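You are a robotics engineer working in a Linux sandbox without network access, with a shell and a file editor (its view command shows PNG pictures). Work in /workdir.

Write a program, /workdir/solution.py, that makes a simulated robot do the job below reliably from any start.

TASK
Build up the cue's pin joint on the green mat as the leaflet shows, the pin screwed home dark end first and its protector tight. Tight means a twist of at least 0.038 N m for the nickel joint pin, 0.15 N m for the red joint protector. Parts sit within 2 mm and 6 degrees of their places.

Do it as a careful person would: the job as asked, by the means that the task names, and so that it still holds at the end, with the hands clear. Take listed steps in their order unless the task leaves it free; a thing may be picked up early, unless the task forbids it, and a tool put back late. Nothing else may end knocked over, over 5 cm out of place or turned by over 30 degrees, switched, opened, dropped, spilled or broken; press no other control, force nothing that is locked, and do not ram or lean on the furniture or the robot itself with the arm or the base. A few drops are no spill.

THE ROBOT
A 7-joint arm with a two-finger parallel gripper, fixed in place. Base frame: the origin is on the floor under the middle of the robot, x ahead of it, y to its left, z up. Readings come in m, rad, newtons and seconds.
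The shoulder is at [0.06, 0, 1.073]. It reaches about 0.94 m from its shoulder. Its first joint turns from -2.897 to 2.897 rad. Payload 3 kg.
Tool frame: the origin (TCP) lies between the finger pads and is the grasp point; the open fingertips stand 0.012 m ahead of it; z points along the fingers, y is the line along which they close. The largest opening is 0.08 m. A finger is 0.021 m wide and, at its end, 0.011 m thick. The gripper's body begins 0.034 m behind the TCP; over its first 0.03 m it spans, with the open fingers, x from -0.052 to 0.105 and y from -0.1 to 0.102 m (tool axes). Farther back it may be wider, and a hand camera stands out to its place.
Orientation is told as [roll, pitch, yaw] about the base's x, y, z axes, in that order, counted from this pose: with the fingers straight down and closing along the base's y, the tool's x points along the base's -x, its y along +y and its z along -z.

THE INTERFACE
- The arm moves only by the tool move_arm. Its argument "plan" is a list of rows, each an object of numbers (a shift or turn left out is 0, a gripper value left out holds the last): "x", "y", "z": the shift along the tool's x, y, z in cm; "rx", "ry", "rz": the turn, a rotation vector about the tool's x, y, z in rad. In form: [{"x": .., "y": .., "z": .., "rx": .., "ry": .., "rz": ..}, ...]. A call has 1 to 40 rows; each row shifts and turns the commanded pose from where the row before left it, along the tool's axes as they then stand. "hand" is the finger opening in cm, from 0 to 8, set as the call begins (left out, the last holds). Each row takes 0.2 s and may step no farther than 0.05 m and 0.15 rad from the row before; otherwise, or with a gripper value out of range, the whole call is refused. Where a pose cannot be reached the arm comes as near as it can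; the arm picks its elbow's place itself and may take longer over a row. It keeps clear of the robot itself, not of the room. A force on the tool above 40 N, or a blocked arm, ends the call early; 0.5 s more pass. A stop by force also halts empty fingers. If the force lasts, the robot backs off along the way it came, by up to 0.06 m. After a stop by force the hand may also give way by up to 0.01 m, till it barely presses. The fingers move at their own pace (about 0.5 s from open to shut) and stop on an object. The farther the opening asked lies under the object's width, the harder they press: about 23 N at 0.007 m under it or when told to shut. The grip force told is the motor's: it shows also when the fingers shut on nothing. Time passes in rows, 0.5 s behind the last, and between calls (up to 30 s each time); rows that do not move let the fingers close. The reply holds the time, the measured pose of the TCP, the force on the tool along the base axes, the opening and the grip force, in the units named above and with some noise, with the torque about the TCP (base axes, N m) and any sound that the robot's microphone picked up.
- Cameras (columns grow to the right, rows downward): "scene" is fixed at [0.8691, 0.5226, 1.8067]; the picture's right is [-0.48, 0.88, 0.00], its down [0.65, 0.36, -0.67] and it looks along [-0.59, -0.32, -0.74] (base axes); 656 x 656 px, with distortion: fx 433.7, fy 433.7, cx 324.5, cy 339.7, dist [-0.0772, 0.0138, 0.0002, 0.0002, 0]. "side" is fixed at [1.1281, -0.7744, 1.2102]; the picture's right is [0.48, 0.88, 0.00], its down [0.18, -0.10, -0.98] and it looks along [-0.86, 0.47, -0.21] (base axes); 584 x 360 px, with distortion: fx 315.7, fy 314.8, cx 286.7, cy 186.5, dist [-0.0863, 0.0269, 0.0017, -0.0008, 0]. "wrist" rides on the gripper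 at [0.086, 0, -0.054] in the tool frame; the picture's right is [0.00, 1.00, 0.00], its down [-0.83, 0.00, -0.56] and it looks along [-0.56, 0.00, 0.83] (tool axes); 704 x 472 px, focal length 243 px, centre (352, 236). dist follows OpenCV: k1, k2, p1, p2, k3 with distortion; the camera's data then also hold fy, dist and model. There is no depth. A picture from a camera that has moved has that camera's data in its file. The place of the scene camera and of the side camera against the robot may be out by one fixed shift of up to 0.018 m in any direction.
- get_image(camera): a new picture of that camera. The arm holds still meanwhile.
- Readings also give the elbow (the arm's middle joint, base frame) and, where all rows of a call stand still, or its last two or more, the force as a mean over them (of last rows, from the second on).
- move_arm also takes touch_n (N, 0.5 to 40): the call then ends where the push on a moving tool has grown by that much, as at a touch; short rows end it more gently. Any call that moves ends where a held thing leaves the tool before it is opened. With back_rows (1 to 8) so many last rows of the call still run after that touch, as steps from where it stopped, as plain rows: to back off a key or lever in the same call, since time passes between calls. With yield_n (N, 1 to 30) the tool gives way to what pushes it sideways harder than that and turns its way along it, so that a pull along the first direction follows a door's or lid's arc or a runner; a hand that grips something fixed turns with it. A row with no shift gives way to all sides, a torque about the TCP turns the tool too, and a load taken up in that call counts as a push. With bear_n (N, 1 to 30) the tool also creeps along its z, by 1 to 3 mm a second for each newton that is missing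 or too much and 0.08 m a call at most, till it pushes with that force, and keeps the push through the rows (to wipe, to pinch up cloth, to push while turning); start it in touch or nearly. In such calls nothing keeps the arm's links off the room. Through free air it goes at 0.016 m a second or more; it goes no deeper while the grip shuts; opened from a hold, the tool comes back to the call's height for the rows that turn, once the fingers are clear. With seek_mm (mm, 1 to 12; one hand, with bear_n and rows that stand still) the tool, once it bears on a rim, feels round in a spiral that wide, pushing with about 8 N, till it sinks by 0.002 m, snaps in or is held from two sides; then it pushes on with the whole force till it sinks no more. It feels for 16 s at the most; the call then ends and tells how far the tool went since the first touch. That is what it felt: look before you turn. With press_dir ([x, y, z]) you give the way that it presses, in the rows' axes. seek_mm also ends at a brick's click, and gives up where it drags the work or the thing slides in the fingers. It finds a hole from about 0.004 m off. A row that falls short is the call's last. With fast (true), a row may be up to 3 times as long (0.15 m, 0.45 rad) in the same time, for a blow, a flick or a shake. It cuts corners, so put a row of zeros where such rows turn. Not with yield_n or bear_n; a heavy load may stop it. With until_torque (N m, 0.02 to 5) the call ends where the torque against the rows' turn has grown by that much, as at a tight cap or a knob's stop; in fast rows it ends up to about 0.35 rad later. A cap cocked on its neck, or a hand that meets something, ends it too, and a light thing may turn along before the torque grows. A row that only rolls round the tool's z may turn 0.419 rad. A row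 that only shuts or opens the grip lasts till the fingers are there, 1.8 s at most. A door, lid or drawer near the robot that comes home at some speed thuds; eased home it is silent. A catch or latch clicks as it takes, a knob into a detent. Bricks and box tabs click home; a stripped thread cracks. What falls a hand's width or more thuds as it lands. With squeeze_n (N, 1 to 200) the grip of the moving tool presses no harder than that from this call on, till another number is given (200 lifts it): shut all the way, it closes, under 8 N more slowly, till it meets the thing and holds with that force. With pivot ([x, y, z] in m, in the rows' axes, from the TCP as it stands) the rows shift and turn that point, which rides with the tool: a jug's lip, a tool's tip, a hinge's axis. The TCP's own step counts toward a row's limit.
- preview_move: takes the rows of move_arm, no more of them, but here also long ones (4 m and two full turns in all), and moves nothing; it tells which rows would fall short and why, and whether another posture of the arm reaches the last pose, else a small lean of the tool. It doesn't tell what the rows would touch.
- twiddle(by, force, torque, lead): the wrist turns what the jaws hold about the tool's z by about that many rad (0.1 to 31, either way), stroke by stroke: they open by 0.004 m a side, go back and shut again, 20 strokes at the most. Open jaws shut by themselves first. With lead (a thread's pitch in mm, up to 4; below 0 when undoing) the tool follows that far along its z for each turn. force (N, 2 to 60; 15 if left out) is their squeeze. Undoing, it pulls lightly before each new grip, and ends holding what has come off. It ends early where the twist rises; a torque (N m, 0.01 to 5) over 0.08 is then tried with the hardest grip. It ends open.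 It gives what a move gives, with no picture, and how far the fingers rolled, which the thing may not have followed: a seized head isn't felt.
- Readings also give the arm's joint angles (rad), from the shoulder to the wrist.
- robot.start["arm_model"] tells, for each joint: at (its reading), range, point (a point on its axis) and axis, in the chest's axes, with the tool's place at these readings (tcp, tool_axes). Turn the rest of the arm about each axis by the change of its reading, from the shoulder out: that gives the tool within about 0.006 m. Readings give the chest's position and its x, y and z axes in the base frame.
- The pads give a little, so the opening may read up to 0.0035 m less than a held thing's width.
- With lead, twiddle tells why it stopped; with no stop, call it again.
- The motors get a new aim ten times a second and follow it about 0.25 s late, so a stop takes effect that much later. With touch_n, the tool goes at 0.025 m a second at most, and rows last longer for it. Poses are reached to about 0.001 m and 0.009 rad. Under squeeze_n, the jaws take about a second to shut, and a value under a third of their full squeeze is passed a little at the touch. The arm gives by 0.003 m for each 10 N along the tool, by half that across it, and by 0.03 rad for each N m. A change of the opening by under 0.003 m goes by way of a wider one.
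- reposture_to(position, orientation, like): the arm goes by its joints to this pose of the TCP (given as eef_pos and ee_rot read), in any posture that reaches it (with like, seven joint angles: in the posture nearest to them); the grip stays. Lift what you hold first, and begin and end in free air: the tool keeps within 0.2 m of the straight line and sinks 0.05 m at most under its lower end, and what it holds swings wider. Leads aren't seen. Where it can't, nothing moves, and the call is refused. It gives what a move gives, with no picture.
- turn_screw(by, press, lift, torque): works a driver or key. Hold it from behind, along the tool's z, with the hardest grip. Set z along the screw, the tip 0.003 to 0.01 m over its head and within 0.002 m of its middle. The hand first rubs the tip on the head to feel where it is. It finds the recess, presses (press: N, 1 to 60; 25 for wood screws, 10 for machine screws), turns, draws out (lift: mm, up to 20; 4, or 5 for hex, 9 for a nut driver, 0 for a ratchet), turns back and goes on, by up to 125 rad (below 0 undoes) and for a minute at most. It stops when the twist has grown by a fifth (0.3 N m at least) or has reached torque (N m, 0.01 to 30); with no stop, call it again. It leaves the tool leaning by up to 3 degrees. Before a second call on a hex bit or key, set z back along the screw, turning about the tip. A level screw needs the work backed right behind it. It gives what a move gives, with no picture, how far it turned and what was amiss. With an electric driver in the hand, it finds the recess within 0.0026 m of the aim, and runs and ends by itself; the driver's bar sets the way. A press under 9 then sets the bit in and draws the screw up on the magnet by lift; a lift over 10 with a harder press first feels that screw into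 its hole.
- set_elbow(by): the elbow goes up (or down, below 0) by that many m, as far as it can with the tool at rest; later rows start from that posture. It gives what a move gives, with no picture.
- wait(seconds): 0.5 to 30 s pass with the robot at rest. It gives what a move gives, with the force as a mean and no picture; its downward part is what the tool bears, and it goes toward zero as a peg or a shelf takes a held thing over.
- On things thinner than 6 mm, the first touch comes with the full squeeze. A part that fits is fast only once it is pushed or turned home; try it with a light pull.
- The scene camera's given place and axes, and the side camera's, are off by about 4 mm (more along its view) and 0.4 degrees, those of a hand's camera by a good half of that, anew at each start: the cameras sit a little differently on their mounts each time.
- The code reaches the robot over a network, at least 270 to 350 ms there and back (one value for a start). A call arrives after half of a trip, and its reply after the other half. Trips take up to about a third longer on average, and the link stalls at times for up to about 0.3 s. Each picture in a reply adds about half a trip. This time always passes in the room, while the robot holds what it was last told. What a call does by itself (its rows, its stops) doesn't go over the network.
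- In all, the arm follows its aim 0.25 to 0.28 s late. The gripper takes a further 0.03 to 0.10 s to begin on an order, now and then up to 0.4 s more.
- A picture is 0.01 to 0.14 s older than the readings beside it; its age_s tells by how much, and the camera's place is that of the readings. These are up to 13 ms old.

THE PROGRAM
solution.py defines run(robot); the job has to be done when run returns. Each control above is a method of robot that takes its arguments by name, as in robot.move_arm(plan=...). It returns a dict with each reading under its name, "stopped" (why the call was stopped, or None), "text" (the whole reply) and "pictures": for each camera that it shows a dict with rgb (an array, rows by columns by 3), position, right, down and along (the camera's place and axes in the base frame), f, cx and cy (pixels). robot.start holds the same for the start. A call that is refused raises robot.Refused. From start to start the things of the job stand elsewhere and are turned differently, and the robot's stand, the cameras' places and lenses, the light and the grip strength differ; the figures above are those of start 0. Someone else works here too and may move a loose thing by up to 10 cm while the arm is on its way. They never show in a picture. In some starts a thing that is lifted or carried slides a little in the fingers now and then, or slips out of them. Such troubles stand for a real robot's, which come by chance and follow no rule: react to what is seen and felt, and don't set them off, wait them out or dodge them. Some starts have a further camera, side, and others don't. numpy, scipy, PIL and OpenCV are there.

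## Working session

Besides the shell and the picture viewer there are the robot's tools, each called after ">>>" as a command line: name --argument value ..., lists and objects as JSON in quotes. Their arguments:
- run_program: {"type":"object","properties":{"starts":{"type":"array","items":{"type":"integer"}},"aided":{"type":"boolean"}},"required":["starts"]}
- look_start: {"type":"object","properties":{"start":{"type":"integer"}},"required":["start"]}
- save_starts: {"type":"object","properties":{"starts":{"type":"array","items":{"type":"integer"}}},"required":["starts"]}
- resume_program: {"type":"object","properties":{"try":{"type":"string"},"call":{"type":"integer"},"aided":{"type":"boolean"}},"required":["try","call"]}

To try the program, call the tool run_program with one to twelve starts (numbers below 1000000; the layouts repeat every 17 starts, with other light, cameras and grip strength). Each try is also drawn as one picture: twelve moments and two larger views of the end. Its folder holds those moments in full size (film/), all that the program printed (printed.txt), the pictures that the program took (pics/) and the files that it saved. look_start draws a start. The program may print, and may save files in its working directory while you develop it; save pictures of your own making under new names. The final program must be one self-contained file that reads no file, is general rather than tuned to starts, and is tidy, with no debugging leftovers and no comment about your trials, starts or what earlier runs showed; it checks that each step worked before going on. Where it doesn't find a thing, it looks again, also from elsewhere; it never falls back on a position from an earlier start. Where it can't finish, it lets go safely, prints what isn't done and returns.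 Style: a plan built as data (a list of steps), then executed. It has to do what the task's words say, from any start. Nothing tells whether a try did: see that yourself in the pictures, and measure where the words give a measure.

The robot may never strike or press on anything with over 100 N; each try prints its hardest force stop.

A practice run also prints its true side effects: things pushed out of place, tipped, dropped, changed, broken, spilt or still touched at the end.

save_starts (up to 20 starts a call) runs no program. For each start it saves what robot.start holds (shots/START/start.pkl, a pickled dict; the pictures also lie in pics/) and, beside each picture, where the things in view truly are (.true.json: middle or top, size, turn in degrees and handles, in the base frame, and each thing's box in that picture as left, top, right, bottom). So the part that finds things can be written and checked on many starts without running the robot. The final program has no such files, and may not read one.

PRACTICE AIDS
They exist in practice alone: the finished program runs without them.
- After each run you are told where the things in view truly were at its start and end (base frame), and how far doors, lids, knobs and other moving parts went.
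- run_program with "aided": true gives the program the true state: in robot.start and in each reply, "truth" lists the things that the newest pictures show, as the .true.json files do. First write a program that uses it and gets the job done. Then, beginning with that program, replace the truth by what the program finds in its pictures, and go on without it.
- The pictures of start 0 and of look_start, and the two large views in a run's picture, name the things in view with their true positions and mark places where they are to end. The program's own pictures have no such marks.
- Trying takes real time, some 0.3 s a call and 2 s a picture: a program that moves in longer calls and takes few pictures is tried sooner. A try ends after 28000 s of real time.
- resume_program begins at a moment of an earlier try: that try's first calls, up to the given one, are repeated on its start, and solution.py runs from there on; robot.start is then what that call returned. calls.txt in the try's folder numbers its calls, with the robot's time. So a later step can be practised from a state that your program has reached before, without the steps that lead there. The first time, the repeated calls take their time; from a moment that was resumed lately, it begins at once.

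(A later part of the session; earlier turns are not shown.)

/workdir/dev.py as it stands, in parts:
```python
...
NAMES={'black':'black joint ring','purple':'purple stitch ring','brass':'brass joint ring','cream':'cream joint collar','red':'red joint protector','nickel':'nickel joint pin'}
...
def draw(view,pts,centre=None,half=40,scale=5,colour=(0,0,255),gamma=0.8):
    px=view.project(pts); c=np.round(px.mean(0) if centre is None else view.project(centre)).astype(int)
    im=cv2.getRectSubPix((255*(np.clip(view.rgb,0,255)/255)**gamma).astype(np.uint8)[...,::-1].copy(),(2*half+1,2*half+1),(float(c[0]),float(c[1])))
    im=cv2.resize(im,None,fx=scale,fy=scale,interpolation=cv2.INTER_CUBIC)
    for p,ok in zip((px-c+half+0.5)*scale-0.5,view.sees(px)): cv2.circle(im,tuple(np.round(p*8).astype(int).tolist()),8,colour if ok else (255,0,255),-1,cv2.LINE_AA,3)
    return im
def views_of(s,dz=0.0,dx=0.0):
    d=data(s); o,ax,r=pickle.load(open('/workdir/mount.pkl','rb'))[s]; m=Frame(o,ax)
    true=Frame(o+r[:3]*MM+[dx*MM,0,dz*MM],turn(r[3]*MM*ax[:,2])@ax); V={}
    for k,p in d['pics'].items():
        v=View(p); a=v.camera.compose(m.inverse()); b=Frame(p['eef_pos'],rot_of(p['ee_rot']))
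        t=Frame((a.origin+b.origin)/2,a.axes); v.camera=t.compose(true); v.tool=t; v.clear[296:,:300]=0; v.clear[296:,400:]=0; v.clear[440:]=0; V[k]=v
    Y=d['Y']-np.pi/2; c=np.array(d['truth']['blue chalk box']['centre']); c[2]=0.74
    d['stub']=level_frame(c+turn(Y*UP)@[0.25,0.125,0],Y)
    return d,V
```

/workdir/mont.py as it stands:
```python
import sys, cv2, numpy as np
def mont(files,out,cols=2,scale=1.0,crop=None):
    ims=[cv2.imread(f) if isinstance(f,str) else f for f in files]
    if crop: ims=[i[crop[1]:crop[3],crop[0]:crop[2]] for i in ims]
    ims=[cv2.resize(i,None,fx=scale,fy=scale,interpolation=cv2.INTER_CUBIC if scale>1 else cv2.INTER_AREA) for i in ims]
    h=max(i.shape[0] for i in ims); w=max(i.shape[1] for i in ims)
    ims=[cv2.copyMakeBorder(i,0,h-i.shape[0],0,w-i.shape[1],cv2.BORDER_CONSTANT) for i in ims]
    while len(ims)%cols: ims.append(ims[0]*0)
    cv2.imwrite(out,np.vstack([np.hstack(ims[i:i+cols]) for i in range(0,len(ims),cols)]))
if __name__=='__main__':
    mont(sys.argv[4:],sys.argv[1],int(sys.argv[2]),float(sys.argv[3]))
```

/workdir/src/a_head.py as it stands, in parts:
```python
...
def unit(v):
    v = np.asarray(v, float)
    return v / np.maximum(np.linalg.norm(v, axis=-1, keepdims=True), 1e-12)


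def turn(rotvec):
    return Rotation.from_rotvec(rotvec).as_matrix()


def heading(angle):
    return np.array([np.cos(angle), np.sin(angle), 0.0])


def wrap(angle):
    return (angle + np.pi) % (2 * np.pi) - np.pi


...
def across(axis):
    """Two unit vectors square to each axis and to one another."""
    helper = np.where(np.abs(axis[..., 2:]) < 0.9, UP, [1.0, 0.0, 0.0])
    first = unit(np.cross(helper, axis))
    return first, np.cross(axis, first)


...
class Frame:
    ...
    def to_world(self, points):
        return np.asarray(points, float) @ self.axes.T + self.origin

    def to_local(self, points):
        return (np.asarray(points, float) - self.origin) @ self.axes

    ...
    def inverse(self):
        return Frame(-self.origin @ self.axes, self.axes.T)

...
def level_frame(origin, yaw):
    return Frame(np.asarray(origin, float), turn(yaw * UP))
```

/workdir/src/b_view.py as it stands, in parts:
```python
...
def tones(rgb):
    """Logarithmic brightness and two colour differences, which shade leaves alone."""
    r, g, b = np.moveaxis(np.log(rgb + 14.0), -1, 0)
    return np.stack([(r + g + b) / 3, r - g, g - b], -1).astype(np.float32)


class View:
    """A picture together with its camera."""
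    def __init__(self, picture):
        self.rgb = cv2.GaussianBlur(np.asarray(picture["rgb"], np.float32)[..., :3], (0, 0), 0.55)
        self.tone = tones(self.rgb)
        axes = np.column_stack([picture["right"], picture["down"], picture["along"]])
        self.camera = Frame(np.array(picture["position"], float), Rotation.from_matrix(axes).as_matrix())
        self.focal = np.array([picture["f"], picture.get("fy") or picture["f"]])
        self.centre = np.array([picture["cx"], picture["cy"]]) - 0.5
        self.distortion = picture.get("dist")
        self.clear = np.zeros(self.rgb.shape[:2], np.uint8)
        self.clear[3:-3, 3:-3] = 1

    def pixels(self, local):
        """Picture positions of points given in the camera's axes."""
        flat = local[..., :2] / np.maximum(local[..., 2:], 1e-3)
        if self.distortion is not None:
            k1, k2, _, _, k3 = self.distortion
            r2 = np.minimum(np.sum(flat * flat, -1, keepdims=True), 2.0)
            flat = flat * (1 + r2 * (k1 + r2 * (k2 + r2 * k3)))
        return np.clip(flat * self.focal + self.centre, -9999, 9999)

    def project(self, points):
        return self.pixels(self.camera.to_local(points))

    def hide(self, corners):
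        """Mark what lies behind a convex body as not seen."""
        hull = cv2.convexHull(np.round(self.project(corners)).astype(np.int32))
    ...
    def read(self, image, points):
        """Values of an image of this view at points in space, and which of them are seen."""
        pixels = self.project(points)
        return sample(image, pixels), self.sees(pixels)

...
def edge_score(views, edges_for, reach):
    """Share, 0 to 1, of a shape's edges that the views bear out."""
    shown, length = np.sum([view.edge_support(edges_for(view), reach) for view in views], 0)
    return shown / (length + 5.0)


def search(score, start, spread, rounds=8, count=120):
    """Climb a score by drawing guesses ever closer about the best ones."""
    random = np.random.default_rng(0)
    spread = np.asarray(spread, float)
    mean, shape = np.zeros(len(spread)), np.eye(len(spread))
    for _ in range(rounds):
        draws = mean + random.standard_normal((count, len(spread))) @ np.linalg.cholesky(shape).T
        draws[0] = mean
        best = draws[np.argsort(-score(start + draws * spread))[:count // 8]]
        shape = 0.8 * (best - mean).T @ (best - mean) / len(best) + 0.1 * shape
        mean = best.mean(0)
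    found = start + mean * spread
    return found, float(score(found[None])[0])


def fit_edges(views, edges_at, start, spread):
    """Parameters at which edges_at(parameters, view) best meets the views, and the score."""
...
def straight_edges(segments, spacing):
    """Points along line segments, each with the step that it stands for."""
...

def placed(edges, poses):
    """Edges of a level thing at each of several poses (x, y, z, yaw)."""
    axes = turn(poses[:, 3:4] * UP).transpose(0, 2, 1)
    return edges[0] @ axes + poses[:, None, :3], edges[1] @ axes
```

```bash
cd /workdir && sed -i 's/def views_of(s,dz=0.0/def views_of(s,dz=1.0/' dev.py && cat > src/c_shapes.py <<'EOF'
# --------------------------------------------------------------------------
# Round things
# --------------------------------------------------------------------------

@dataclass(frozen=True)
class Shape:
    """A tube, or a rod where the bore is 0."""
    name: str
    radius: float
    bore: float
    length: float


@dataclass
class Thing:
    """A shape somewhere. Where its ends differ, the axis points to the one that goes on top."""
    shape: Shape
    centre: np.ndarray
    axis: np.ndarray
    score: float = 0.0

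    @property
    def foot(self):
        return self.centre - self.axis * self.shape.length / 2

    def out_of(self, frame):
        return replace(self, centre=frame.to_world(self.centre), axis=frame.axes @ self.axis)

    def within(self, frame):
        return self.out_of(frame.inverse())

    def skin(self, spacing=4 * MM):
        """Points on the outer wall."""
        radius, length = self.shape.radius, self.shape.length
        angles = np.linspace(0, 2 * np.pi, int(2 * np.pi * radius / spacing) + 1, endpoint=False)
        first, second = across(self.axis)
        rim = radius * (np.outer(np.cos(angles), first) + np.outer(np.sin(angles), second))
        levels = np.linspace(-length / 2, length / 2, int(length / spacing) + 2)
        return (self.centre + rim + levels[:, None, None] * self.axis).reshape(-1, 3)


def facing(centres, axes, eye):
    """For each tube: its axis and its radius toward the eye, a third direction, the eye's offsets."""
    ray = eye - centres
    height = np.sum(ray * axes, -1, keepdims=True)
    toward = ray - height * axes + 1e-7
    axes = axes * np.where(height < 0, -1.0, 1.0)
    distance = np.linalg.norm(toward, axis=-1, keepdims=True)
    toward = toward / distance
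    return axes[:, None], toward[:, None], np.cross(axes, toward)[:, None], np.abs(height), distance


def tube_edges(shape, centres, axes, eye):
    """Rims and outlines of tubes as seen from the eye; a hidden point gets no step."""
    up, toward, side, height, distance = facing(centres, axes, eye)
    half, count = shape.length / 2, 20
    angles = (np.arange(count) + 0.5) * 2 * np.pi / count
    cos, sin = np.cos(angles), np.sin(angles)
    outward = cos[:, None] * toward + sin[:, None] * side
    around = (cos[:, None] * side - sin[:, None] * toward) * 2 * np.pi / count
    front = cos > shape.radius / distance
    face = (height > half) & (cos > -2)
    rims = [(shape.radius, half, front | face), (shape.radius, -half, front)]
    if shape.bore:
        slant = distance / np.maximum(height, 1e-4)
        rims += [(shape.bore, half, face), (shape.bore, -half, cos < -slant * half / shape.bore)]
    points = [centres[:, None] + level * up + radius * outward for radius, level, _ in rims]
    steps = [radius * around * seen[..., None] for radius, _, seen in rims]
    count = int(shape.length / (4 * MM)) + 1
    levels = ((np.arange(count) + 0.5) / count - 0.5)[:, None] * shape.length
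    graze = np.minimum(shape.radius / distance, 1.0)[..., None]
    for way in (-1, 1):
        flank = shape.radius * (graze * toward + way * np.sqrt(1 - graze ** 2) * side)
        points.append(centres[:, None] + flank + levels * up)
        steps.append(np.repeat(up * shape.length / count, count, 1))
    return np.concatenate(points, 1), np.concatenate(steps, 1)


def varied(thing, changes):
    """Centres and axes of a thing shifted (x, y, z) and tipped (two ways) by each change."""
    first, second = across(thing.axis)
    axes = thing.axis + changes[:, 3:4] * first + changes[:, 4:5] * second
    return thing.centre + changes[:, :3], unit(axes)


EOF
cat > /tmp/i.py <<'EOF'
exec(open('/workdir/dev.py').read())
from scipy.optimize import minimize
SH={'black':Shape('black',.011,.0083,.004),'purple':Shape('purple',.011,.0083,.006),'brass':Shape('brass',.011,.0083,.004),'cream':Shape('cream',.011,.0083,.016),'red':Shape('red',.011,0,.048),'nickel':Shape('n',.0045,0,.076),'stub':Shape('s',.008,.005,.03)}
out={k:[] for k in SH}; ims=[]
for s in (0,2,5,9,10,11,13,16):
    d,V=views_of(s)
    for k,sh in SH.items():
        if k=='stub': c=d['stub'].to_world([0,0,.067])
        else:
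            t=d['truth'][NAMES[k]]; c=np.array(t['centre'])
            if t['tilt']: continue
        th=Thing(sh,c,UP); vs=[V[k+'0'],V[k+'1'],V['s0'],V['s4']]
        x,sc=fit_edges(vs,lambda g,v:tube_edges(sh,*varied(th,np.c_[g,np.zeros((len(g),2))]),v.camera.origin),np.zeros(3),np.ones(3)*MM)
        def f(q):
            s2=Shape('',q[0]*MM,q[1]*MM if sh.bore else 0,q[2]*MM); tot=0
            return -edge_score(vs[:2],lambda v:tube_edges(s2,(c+q[3:6]*MM)[None],UP[None],v.camera.origin),0.8)[0]
        q0=np.r_[sh.radius,sh.bore,sh.length,x]/MM
        r=minimize(f,q0,method='Nelder-Mead',options=dict(initial_simplex=np.r_[q0[None],q0+0.3*np.eye(6)],xatol=.01,fatol=1e-4)); out[k].append(np.r_[x*1000,sc,r.x,-r.fun])
        if s in (2,):
            for v in vs[:2]:
                P,S=tube_edges(sh,(c+x)[None],UP[None],v.camera.origin); ims.append(draw(v,P[0][np.abs(S[0]).sum(1)>0],half=45 if sh.length>.02 else 22,scale=4 if sh.length>.02 else 8))
for k,o in out.items(): print(k,np.median(o,0),np.std(o,0))
mont(ims,'v/m.png',4)
EOF
time python /tmp/i.py
```

```text
black [ 0.24  0.05 -0.04  0.51 11.05  8.52  3.14  0.3  -0.07  0.24  0.54] [0.3  0.5  0.64 0.03 0.17 0.19 1.24 0.25 0.41 1.31 0.03]
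purple [-0.05 -0.27  1.8   0.59 11.55  8.41  5.21  0.01 -0.23  2.43  0.63] [0.33 0.53 0.79 0.03 0.18 0.15 1.04 0.41 0.69 1.01 0.02]
brass [ 0.03  0.15 -0.03  0.61 11.5   8.35  0.77 -0.02  0.09  0.73  0.67] [0.25 0.48 0.97 0.05 0.19 0.19 1.63 0.29 0.49 1.06 0.07]
cream [-0.22  0.03 -0.29  0.54 11.66  7.75 15.5  -0.22  0.11  0.62  0.65] [0.58 0.26 1.08 0.03 0.13 0.1  0.48 0.43 0.49 1.18 0.03]
red [-0.31 -0.11 -1.83  0.56 10.81  2.02 43.65 -0.66  0.04  0.27  0.58] [0.56 0.47 0.44 0.02 0.13 0.84 1.65 0.57 0.57 1.35 0.02]
nickel [ 0.4   0.19 -2.85  0.37  4.53  0.23 76.12  0.22 -0.11 -2.89  0.42] [1.29 1.15 1.37 0.02 0.17 0.16 0.19 1.26 1.06 1.39 0.04]
stub [-0.01  0.09  0.66  0.43  7.76  4.78 29.52 -0.24 -0.06  1.56  0.42] [0.6  0.58 1.08 0.02 0.12 0.1  0.9  0.54 0.74 1.61 0.02]
real	0m23.330s
user	0m21.315s
sys	0m2.097s
```

View /workdir/v/m.png

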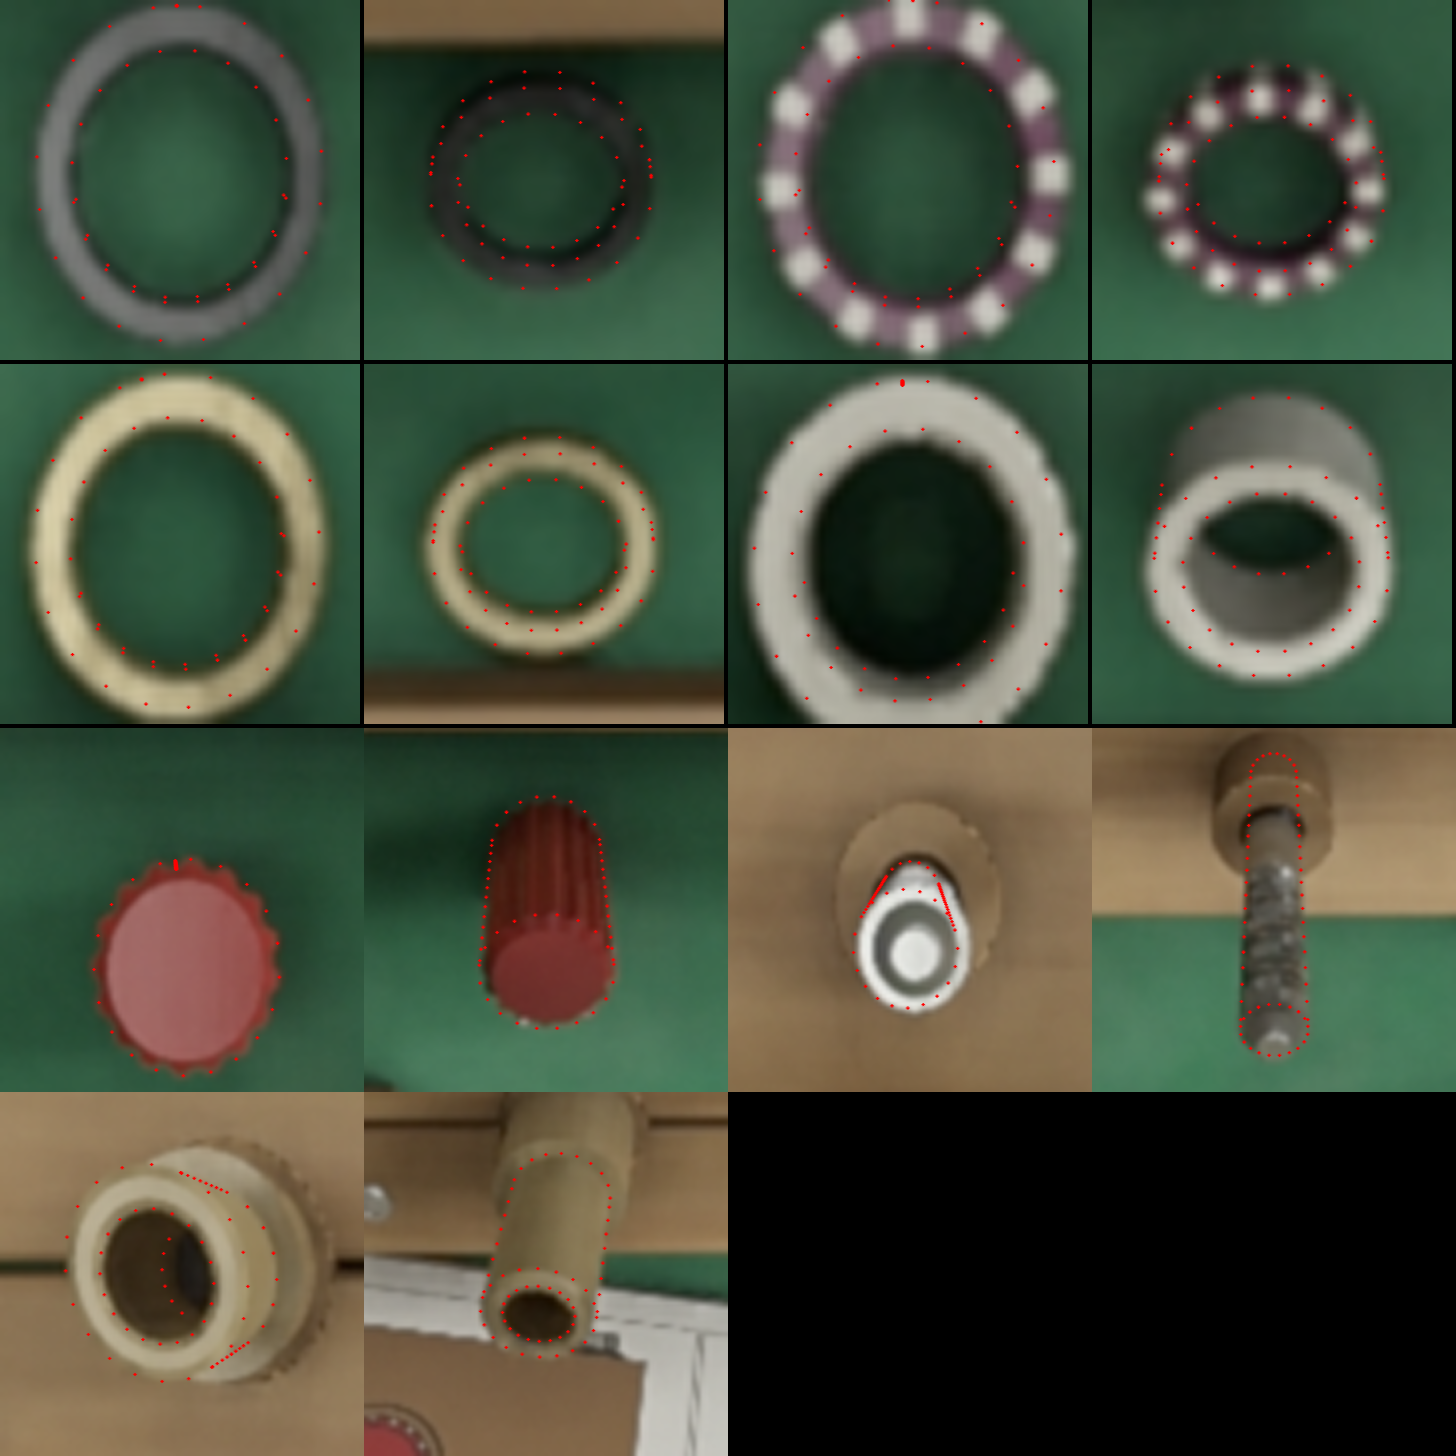

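```bash
cd /workdir
cat > /tmp/j.py <<'EOF'
exec(open('/workdir/dev.py').read())
SH={'black':Shape('black',.0112,.0084,.004),'purple':Shape('purple',.0113,.0083,.006),'brass':Shape('brass',.0113,.0083,.004),'cream':Shape('cream',.0114,.0081,.016),'red':Shape('red',.0108,0,.046),'nickel':Shape('n',.0045,0,.076)}
out={}; poses={}
for s in range(17):
    d,V=views_of(s); S=d['stub']; T=d['truth']
    B=level_frame(T['joint parts board']['centre'],np.radians(T['joint parts board']['yaw']))
    g=np.array([(x,y,-5) for x in range(-150,150,10) for y in (-24,24)])*MM
    vs=[V[k] for k in ['s0','s1','s2','s3','s4']]
    def rd(v,P):
        t,ok=v.read(v.tone,P); return t[ok]
    ref=np.median(np.concatenate([rd(v,B.to_world(g)) for v in vs]),0)
    mat=np.median(np.concatenate([rd(v,S.to_world(np.array([(x,y,0) for x in range(-150,150,10) for y in (-60,-220,50)])*MM)) for v in vs]),0)
    print(s,'wood',ref,'mat',mat,'diff',mat-ref,[round(float(np.median(rd(v,B.to_world(g))[:,0])),2) for v in vs])
    for k,sh in SH.items():
        t=T[NAMES[k]]; c=np.array(t['centre']); vv=vs+[V[k+'0'],V[k+'1']]
        starts=[UP] if not t['tilt'] else [turn(heading(a)*np.radians(t['tilt']))@UP for a in np.arange(0,6.28,0.4)]
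        sc=[edge_score(vv,lambda v:tube_edges(sh,c[None],a[None],v.camera.origin),1.5)[0] for a in starts]
        th=Thing(sh,c,starts[int(np.argmax(sc))]); tip=0.1 if t['tilt'] else 1e-4
        x,sc=fit_edges(vv,lambda g,v:tube_edges(sh,*varied(th,g),v.camera.origin),np.zeros(5),[.7*MM,.7*MM,.7*MM,tip,tip])
        C,A=varied(th,x[None]); poses[s,k]=(c,A[0])
        for v in vv:
            up,to,si,h,di=facing(C,A,v.camera.origin); a=np.linspace(0,6.28,36)[:,None]
            if sh.bore: P=C+up[0]*sh.length/2+(np.cos(a)*to[0]+np.sin(a)*si[0])*(sh.radius+sh.bore)/2
            else: P=C+up[0]*sh.length*(a/6.28-.2)*.6+to[0]*sh.radius
            tt=rd(v,P)
            if len(tt)>30: out.setdefault(k,[]).append(np.r_[s,np.median(tt,0)-ref,tt[:,0].std()])
    for v in vs:
        for k,P in dict(wood=B.to_world(g),mat=S.to_world(np.array([(x,y,0) for x in range(-150,150,10) for y in (-60,-220,50)])*MM),bench=S.to_world(np.array([(-200,y,0) for y in range(-200,100,10)])*MM)).items():
            for tt in rd(v,P)[::6]: out.setdefault(k,[]).append(np.r_[s,tt-ref,0])
pickle.dump(poses,open('poses.pkl','wb'))
im=np.full((700,1400,3),255,np.uint8); col=dict(black=(0,0,0),purple=(200,0,200),brass=(0,200,220),cream=(200,200,0),red=(0,0,255),nickel=(150,150,150),wood=(30,80,140),mat=(0,160,0),bench=(120,170,250))
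for k in list(col)[::-1]:
    for r in out[k]:
        cv2.circle(im,(int(350+r[2]*300),int(300-r[3]*450)),2,col[k],-1); cv2.circle(im,(int(1050+r[2]*300),int(200-r[1]*250)),2,col[k],-1)
    o=np.array(out[k]); print(k,np.percentile(o[:,1:],[5,50,95],axis=0).T.round(2).tolist())
cv2.imwrite('v/m.png',im)
EOF
time python /tmp/j.py
```

```text
0 wood [4.94 0.16 0.31] mat [ 4.44 -0.58  0.31] diff [-0.49 -0.74  0.  ] [4.92, 4.85, 5.06, 4.99, 4.89]
1 wood [4.92 0.21 0.35] mat [ 4.46 -0.53  0.35] diff [-0.46 -0.74 -0.01] [4.85, 4.81, 5.07, 4.93, 4.93]
2 wood [4.87 0.18 0.31] mat [ 4.37 -0.55  0.32] diff [-0.49 -0.74  0.  ] [4.79, 4.8, 5.0, 4.91, 4.85]
3 wood [4.89 0.2  0.34] mat [ 4.32 -0.53  0.34] diff [-0.57 -0.73  0.  ] [4.83, 4.91, 4.96, 4.87, 4.86]
4 wood [5.   0.17 0.33] mat [ 4.49 -0.5   0.33] diff [-0.5  -0.68 -0.  ] [5.0, 5.02, 5.0, 4.99, 4.92]
5 wood [4.96 0.21 0.34] mat [ 4.43 -0.52  0.35] diff [-0.53 -0.73  0.  ] [4.9, 4.93, 4.96, 5.0, 4.97]
6 wood [5.01 0.18 0.33] mat [ 4.5  -0.54  0.34] diff [-0.52 -0.72  0.01] [4.98, 4.96, 5.05, 4.99, 5.03]
7 wood [5.   0.25 0.35] mat [ 4.5  -0.47  0.37] diff [-0.5  -0.72  0.03] [5.02, 4.95, 5.07, 4.89, 4.92]
8 wood [4.94 0.19 0.34] mat [ 4.42 -0.53  0.34] diff [-0.53 -0.72  0.01] [4.98, 4.94, 4.99, 4.93, 4.85]
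9 wood [4.87 0.22 0.32] mat [ 4.36 -0.52  0.32] diff [-0.51 -0.74 -0.  ] [4.81, 4.8, 4.9, 4.92, 4.88]
10 wood [4.9  0.25 0.35] mat [ 4.4  -0.48  0.36] diff [-0.51 -0.74  0.  ] [4.91, 4.87, 4.98, 4.91, 4.84]
11 wood [4.88 0.2  0.33] mat [ 4.35 -0.52  0.34] diff [-0.53 -0.72  0.01] [4.85, 4.85, 4.96, 4.84, 4.87]
12 wood [4.93 0.16 0.27] mat [ 4.41 -0.57  0.27] diff [-0.52 -0.73  0.01] [4.81, 4.97, 4.99, 4.94, 4.92]
13 wood [4.88 0.2  0.34] mat [ 4.4  -0.53  0.35] diff [-0.48 -0.73  0.02] [4.82, 4.9, 4.99, 4.86, 4.88]
14 wood [4.86 0.2  0.32] mat [ 4.35 -0.53  0.33] diff [-0.51 -0.73  0.01] [4.88, 4.86, 4.9, 4.84, 4.76]
15 wood [4.93 0.16 0.32] mat [ 4.42 -0.57  0.32] diff [-0.51 -0.73  0.  ] [4.83, 4.83, 5.02, 5.01, 4.92]
16 wood [4.95 0.21 0.33] mat [ 4.48 -0.5   0.34] diff [-0.47 -0.71  0.01] [4.97, 4.84, 5.12, 4.94, 4.91]
bench [[-0.12, 0.02, 0.11], [-0.05, -0.03, -0.0], [-0.08, -0.03, 0.02], [0.0, 0.0, 0.0]]
mat [[-0.7, -0.48, -0.03], [-0.79, -0.74, -0.06], [-0.04, 0.0, 0.03], [0.0, 0.0, 0.0]]
wood [[-0.31, -0.06, 0.11], [-0.02, 0.01, 0.06], [-0.04, 0.01, 0.06], [0.0, 0.0, 0.0]]
nickel [[-0.65, -0.18, 0.23], [-0.18, -0.17, -0.13], [-0.28, -0.24, -0.16], [0.1, 0.2, 0.32]]
red [[-1.47, -1.14, -0.48], [0.08, 0.67, 0.8], [-0.26, -0.09, -0.01], [0.01, 0.06, 0.12]]
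cream [[-0.22, 0.32, 0.44], [-0.2, -0.18, -0.16], [-0.25, -0.24, -0.18], [0.02, 0.04, 0.18]]
brass [[-0.61, 0.0, 0.41], [-0.27, -0.14, -0.05], [-0.14, -0.03, 0.07], [0.04, 0.09, 0.27]]
purple [[-0.31, -0.06, 0.15], [-0.22, -0.11, -0.03], [-0.35, -0.29, -0.22], [0.11, 0.22, 0.33]]
black [[-1.19, -0.72, -0.24], [-0.45, -0.24, -0.11], [-0.3, -0.23, -0.1], [0.04, 0.09, 0.26]]
real	0m40.301s
user	0m38.105s
sys	0m2.088s
```

View /workdir/v/m.png

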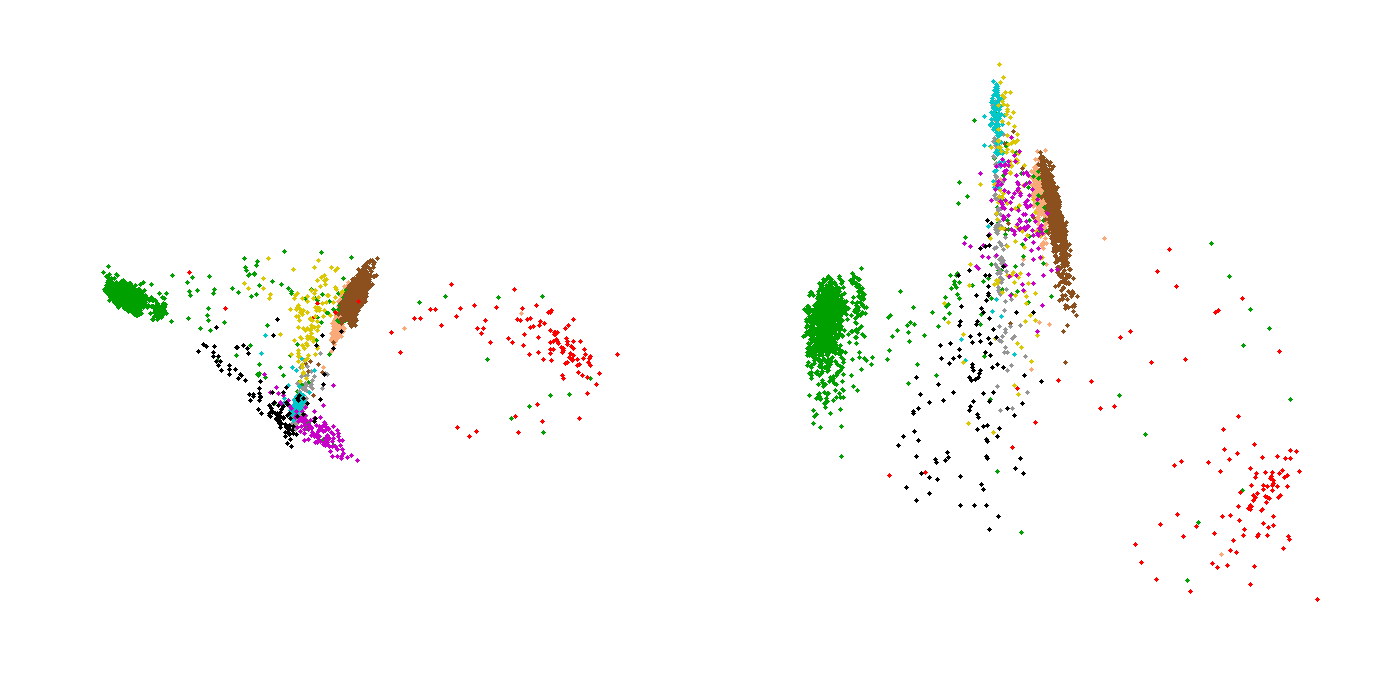

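```bash
cd /workdir && python - <<'EOF'
import re
s=open('src/c_shapes.py').read()
s=s.replace('''    """A tube, or a rod where the bore is 0."""
    name: str
    radius: float
    bore: float
    length: float
''','''    """A tube, or a rod where the bore is 0, with its tone against the mat's and the spread of it."""
    name: str
    radius: float
    bore: float
    length: float
    tone: tuple = ()
    spread: tuple = ()


BLACK = Shape("black joint ring", 11.2 * MM, 8.4 * MM, 4 * MM, (-0.3, 0.48, -0.24), (0.45, 0.12, 0.08))
PURPLE = Shape("purple stitch ring", 11.3 * MM, 8.3 * MM, 6 * MM, (0.2, 0.69, -0.34), (0.7, 0.10, 0.07))
BRASS = Shape("brass joint ring", 11.3 * MM, 8.3 * MM, 4 * MM, (0.5, 0.57, -0.03), (0.7, 0.06, 0.09))
COLLAR = Shape("cream joint collar", 11.4 * MM, 8.1 * MM, 16 * MM, (0.65, 0.55, -0.22), (0.45, 0.06, 0.06))
PIN = Shape("nickel joint pin", 4.5 * MM, 0.0, 76 * MM, (0.2, 0.55, -0.22), (0.7, 0.08, 0.08))
PROTECTOR = Shape("red joint protector", 10.9 * MM, 0.0, 46 * MM, (-0.4, 1.35, -0.12), (0.9, 0.25, 0.2))
TENON = Shape("tenon", 7.8 * MM, 4.8 * MM, 30 * MM)
WOOD = Shape("wood", 0.0, 0.0, 0.0, (0.4, 0.73, 0.0), (0.5, 0.08, 0.09))
''')
s=s.replace('''def varied(''','''def tube_region(shape, centres, axes, eye):
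    """Points that must show the tubes' own colour, and points just outside their outline."""
    up, toward, side, _, _ = facing(centres, axes, eye)
    angles = (np.arange(16) + 0.5) * np.pi / 8
    cos, sin = np.cos(angles)[:, None], np.sin(angles)[:, None]
    outward = cos * toward + sin * side
    half = shape.length / 2
    scatter = np.sin(np.arange(16) * 2.4)[:, None]
    wall = (shape.radius + shape.bore) / 2
    body = wall * outward + up * (half - 1 * MM) * (scatter if half > 5 * MM else 1.0)
    halo = (shape.radius + 3 * MM) * outward - np.sign(cos) * (half + 2 * MM) * up
    if half > 5 * MM:
        halo = np.concatenate([halo, (shape.radius + 3 * MM) * np.sign(sin) * side + scatter * half * up], 1)
    return centres[:, None] + body, centres[:, None] + halo


def varied(''')
open('src/c_shapes.py','w').write(s)
s=open('src/b_view.py').read()
s=s.replace('''        self.clear[3:-3, 3:-3] = 1
''','''        self.clear[3:-3, 3:-3] = 1
        self.likeness = {}
        self.green = np.clip((-self.tone[..., 1] - 0.15) / 0.15, 0, 1) * (self.tone[..., 2] > 0.08)

    def balance(self, mat_tone):
        """Take the mat's tone as the origin of all tones."""
        self.tone = self.tone - np.float32(mat_tone)
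        self.likeness = {}

    def like(self, shape):
        """Image of how well each pixel's tone suits a shape, 0 to 1."""
        if shape not in self.likeness:
            off = (self.tone - np.float32(shape.tone)) / np.float32(shape.spread)
            self.likeness[shape] = np.exp(-0.5 * np.einsum("ijk,ijk->ij", off, off))
        return self.likeness[shape]
''')
s=s.replace('''def search(''','''def contrast(views, image_of, region_for):
    """Mean of an image at the inner points of a region less that at the outer ones, where seen."""
    sums = 0.0
    for view in views:
        readings = [view.read(image_of(view), points) for points in region_for(view)]
        sums = sums + np.array([[(value * seen).mean(-1), seen.mean(-1)] for value, seen in readings])
    (inside, inside_seen), (outside, outside_seen) = sums
    return inside / (inside_seen + 0.3) - outside / (outside_seen + 0.01)


def search(''')
s=s.replace('''def placed(edges, poses):
    """Edges of a level thing at each of several poses (x, y, z, yaw)."""
    axes = turn(poses[:, 3:4] * UP).transpose(0, 2, 1)
    return edges[0] @ axes + poses[:, None, :3], edges[1] @ axes
''','''def placed(points, poses):
    """Points of a level thing at each of several poses (x, y, z, yaw)."""
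    return points @ turn(poses[:, 3:4] * UP).transpose(0, 2, 1) + poses[:, None, :3]


def placed_edges(edges, poses):
    return placed(edges[0], poses), placed(edges[1], poses * [0, 0, 0, 1])
''')
open('src/b_view.py','w').write(s)
EOF
cat > src/d_scene.py <<'EOF'
# --------------------------------------------------------------------------
# The work place. Its frame lies on the bench under the cue, y away from the robot.
# --------------------------------------------------------------------------

@dataclass(frozen=True)
class Block:
    """A box that stands on the bench, about its frame's y offset."""
    half_x: float
    half_y: float
    height: float
    y: float = 0.0

    def edges(self, spacing, grown=0.0):
        """The outline of the top."""
        x, y = self.half_x + grown, self.half_y + grown
        corners = np.array([(-x, -y, 0), (x, -y, 0), (x, y, 0), (-x, y, 0)]) + (0, self.y, self.height)
        return straight_edges(np.stack([corners, np.roll(corners, 1, 0)], 1), spacing)

    def bands(self, spacing, offsets):
        return np.concatenate([self.edges(spacing, offset)[0] for offset in offsets])

    def covers(self, points, margin=0.0):
        return ((np.abs(points[..., 0]) < self.half_x + margin)
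                & (np.abs(points[..., 1] - self.y) < self.half_y + margin))


MAT = Block(181.6 * MM, 189.6 * MM, 0.0, -53.4 * MM)
CLAMP = Block(52.3 * MM, 30.2 * MM, 27.3 * MM)
BOARD = Block(162 * MM, 32 * MM, 10 * MM)
PEG_PLACES = np.array([-135, -81, -27, 27, 81, 135]) * MM
SHOULDER_HEIGHT = 52 * MM
CUE_HEIGHT = 82 * MM
BAND_OFFSETS = np.array([3, 9, 20]) * MM


def rough_mat(view, height):
    """Middle and heading (up to a quarter turn) of the green mat in one picture, or None."""
    step = 4 * MM
    x, y = np.meshgrid(*[np.arange(-1.2, 1.2, step)] * 2)
    green, seen = view.read(view.green, np.stack([x, y, np.full_like(x, height)], -1))
    mask = cv2.morphologyEx(((green > 0.5) & seen).astype(np.uint8), cv2.MORPH_OPEN, np.ones((2, 2)))
    mask = cv2.morphologyEx(mask, cv2.MORPH_CLOSE, np.ones((15, 15)))
    outlines = cv2.findContours(mask, cv2.RETR_EXTERNAL, cv2.CHAIN_APPROX_SIMPLE)[0]
    for outline in sorted(outlines, key=cv2.contourArea, reverse=True):
        middle, sides, degrees = cv2.minAreaRect(outline)
        if min(sides) * step < MAT.half_x:
            continue
        scale = (MAT.half_x + MAT.half_y) / (np.mean(sides) * step)
        point = np.append(np.array(middle) * step - 1.2, height)
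        point = view.camera.origin + scale * (point - view.camera.origin)
        square = max(sides) < 1.25 * min(sides) and cv2.contourArea(outline) > 0.5 * np.prod(sides)
        if square and 0.6 < scale < 1.5 and np.hypot(*point[:2]) < 1.0:
            return point, np.radians(degrees)
    return None


def find_station(views, middle, yaw):
    """Pose of the work place from the outlines of the mat and the clamp, or None."""
    green = np.concatenate([MAT.bands(0.05, -BAND_OFFSETS), CLAMP.bands(0.02, BAND_OFFSETS + 4 * MM)])
    other = np.concatenate([MAT.bands(0.05, BAND_OFFSETS), CLAMP.bands(0.02, -BAND_OFFSETS)])

    def score(poses):
        region = placed(green, poses), placed(other, poses)
        return contrast(views, lambda view: view.green, lambda view: region)

    turns = yaw + np.arange(4) * np.pi / 2
    tries = [search(score, np.append(middle - MAT.y * heading(angle + np.pi / 2), angle), [0.02, 0.02, 0.02, 0.04])
             for angle in turns]
    pose, best = max(tries, key=lambda found: found[1])
    return refine_station(views, level_frame(pose[:3], pose[3]), 3 * MM) if best > 0.5 else None


def refine_station(views, station, spread):
    edges = [np.concatenate(both) for both in zip(MAT.edges(0.015), CLAMP.edges(0.005))]
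    pose, _ = fit_edges(views, lambda poses, view: placed_edges(edges, poses),
                        np.append(station.origin, station.yaw), [spread] * 3 + [3 * spread])
    return level_frame(pose[:3], pose[3])


def mat_tone(views, station):
    points = station.to_world(MAT.bands(0.01, [-0.03, -0.06, -0.09]))
    samples = []
    for view in views:
        green, seen = view.read(view.green, points)
        samples.append(view.read(view.tone, points)[0][seen & (green > 0.9)])
    return np.median(np.concatenate(samples), 0)


def find_board(views, station):
    """Pose of the parts board, or None."""
    wood, other = BOARD.bands(0.03, -BAND_OFFSETS[:2]), BOARD.bands(0.03, BAND_OFFSETS[:2] + 3 * MM)

    def score(poses):
        region = placed(wood, poses), placed(other, poses)
        return contrast(views[:3], lambda view: view.like(WOOD), lambda view: region)

    x, y, yaw = np.meshgrid(np.arange(-0.15, 0.151, 0.03), np.arange(-0.27, 0.1, 0.012), np.arange(-0.6, 0.61, 0.1))
    poses = np.column_stack([station.to_world(np.column_stack([x.flat, y.flat, 0 * x.ravel()])),
                             station.yaw + yaw.ravel()])
    pose, best = search(score, poses[np.argmax(score(poses))], [0.02, 0.02, 1e-6, 0.04])
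    if best < 0.25:
        return None
    edges = BOARD.edges(0.008)
    pose, _ = fit_edges(views, lambda poses, view: placed_edges(edges, poses), pose, [3 * MM, 3 * MM, 1e-6, 0.01])
    return level_frame(pose[:3], pose[3])


EOF
cat > /tmp/k.py <<'EOF'
exec(open('/workdir/dev.py').read())
out={}
for s in range(17):
    d,V=views_of(s); S=d['stub']; T=d['truth']; t0=time.time()
    m=rough_mat(View(d['scene']),d['start']['eef_pos'][2]-0.3)
    st=find_station([V['over0'],V['over1']],*m); e0=np.r_[S.to_local(st.origin),wrap(st.yaw-S.yaw)]*1000; t1=time.time()
    vs=[V[k] for k in ['s1','s3','s2','s0','s4']]
    st=refine_station(vs,st,1*MM); e1=np.r_[S.to_local(st.origin),wrap(st.yaw-S.yaw)]*1000
    tone=mat_tone(vs,st)
    for v in vs: v.balance(tone)
    b=find_board(vs,st); B=level_frame(T['joint parts board']['centre'],np.radians(T['joint parts board']['yaw']))
    print(s,(S.to_local(m[0])*1000).round(),e0.round(1),e1.round(1),(np.r_[B.to_local(b.origin)[:2],wrap(b.yaw-B.yaw)]*1000).round(1),'%.1f %.1f'%(t1-t0,time.time()-t1))
    out[s]=(st.origin,st.yaw,b.origin,b.yaw,tone)
pickle.dump(out,open('stations.pkl','wb'))
EOF
time python /tmp/k.py
```

```text
0 [ -5. -46. -36.] [ 0.1  1.2 -0.5  1. ] [-0.5  0.5 -0.4  1. ] [-0.4  0.3  1.8] 0.8 0.8
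1 [ -3. -28. -29.] [ 0.5  2.3 -1.5 -2.6] [ 0.   0.9 -0.5 -0.4] [-0.7  0.   3.8] 0.3 0.8Traceback (most recent call last):
  File "/tmp/k.py", line 6, in <module>
    st=find_station([V['over0'],V['over1']],*m); e0=np.r_[S.to_local(st.origin),wrap(st.yaw-S.yaw)]*1000; t1=time.time()
TypeError: Value after * must be an iterable, not NoneType

real	0m6.287s
user	0m4.124s
sys	0m2.193s
```

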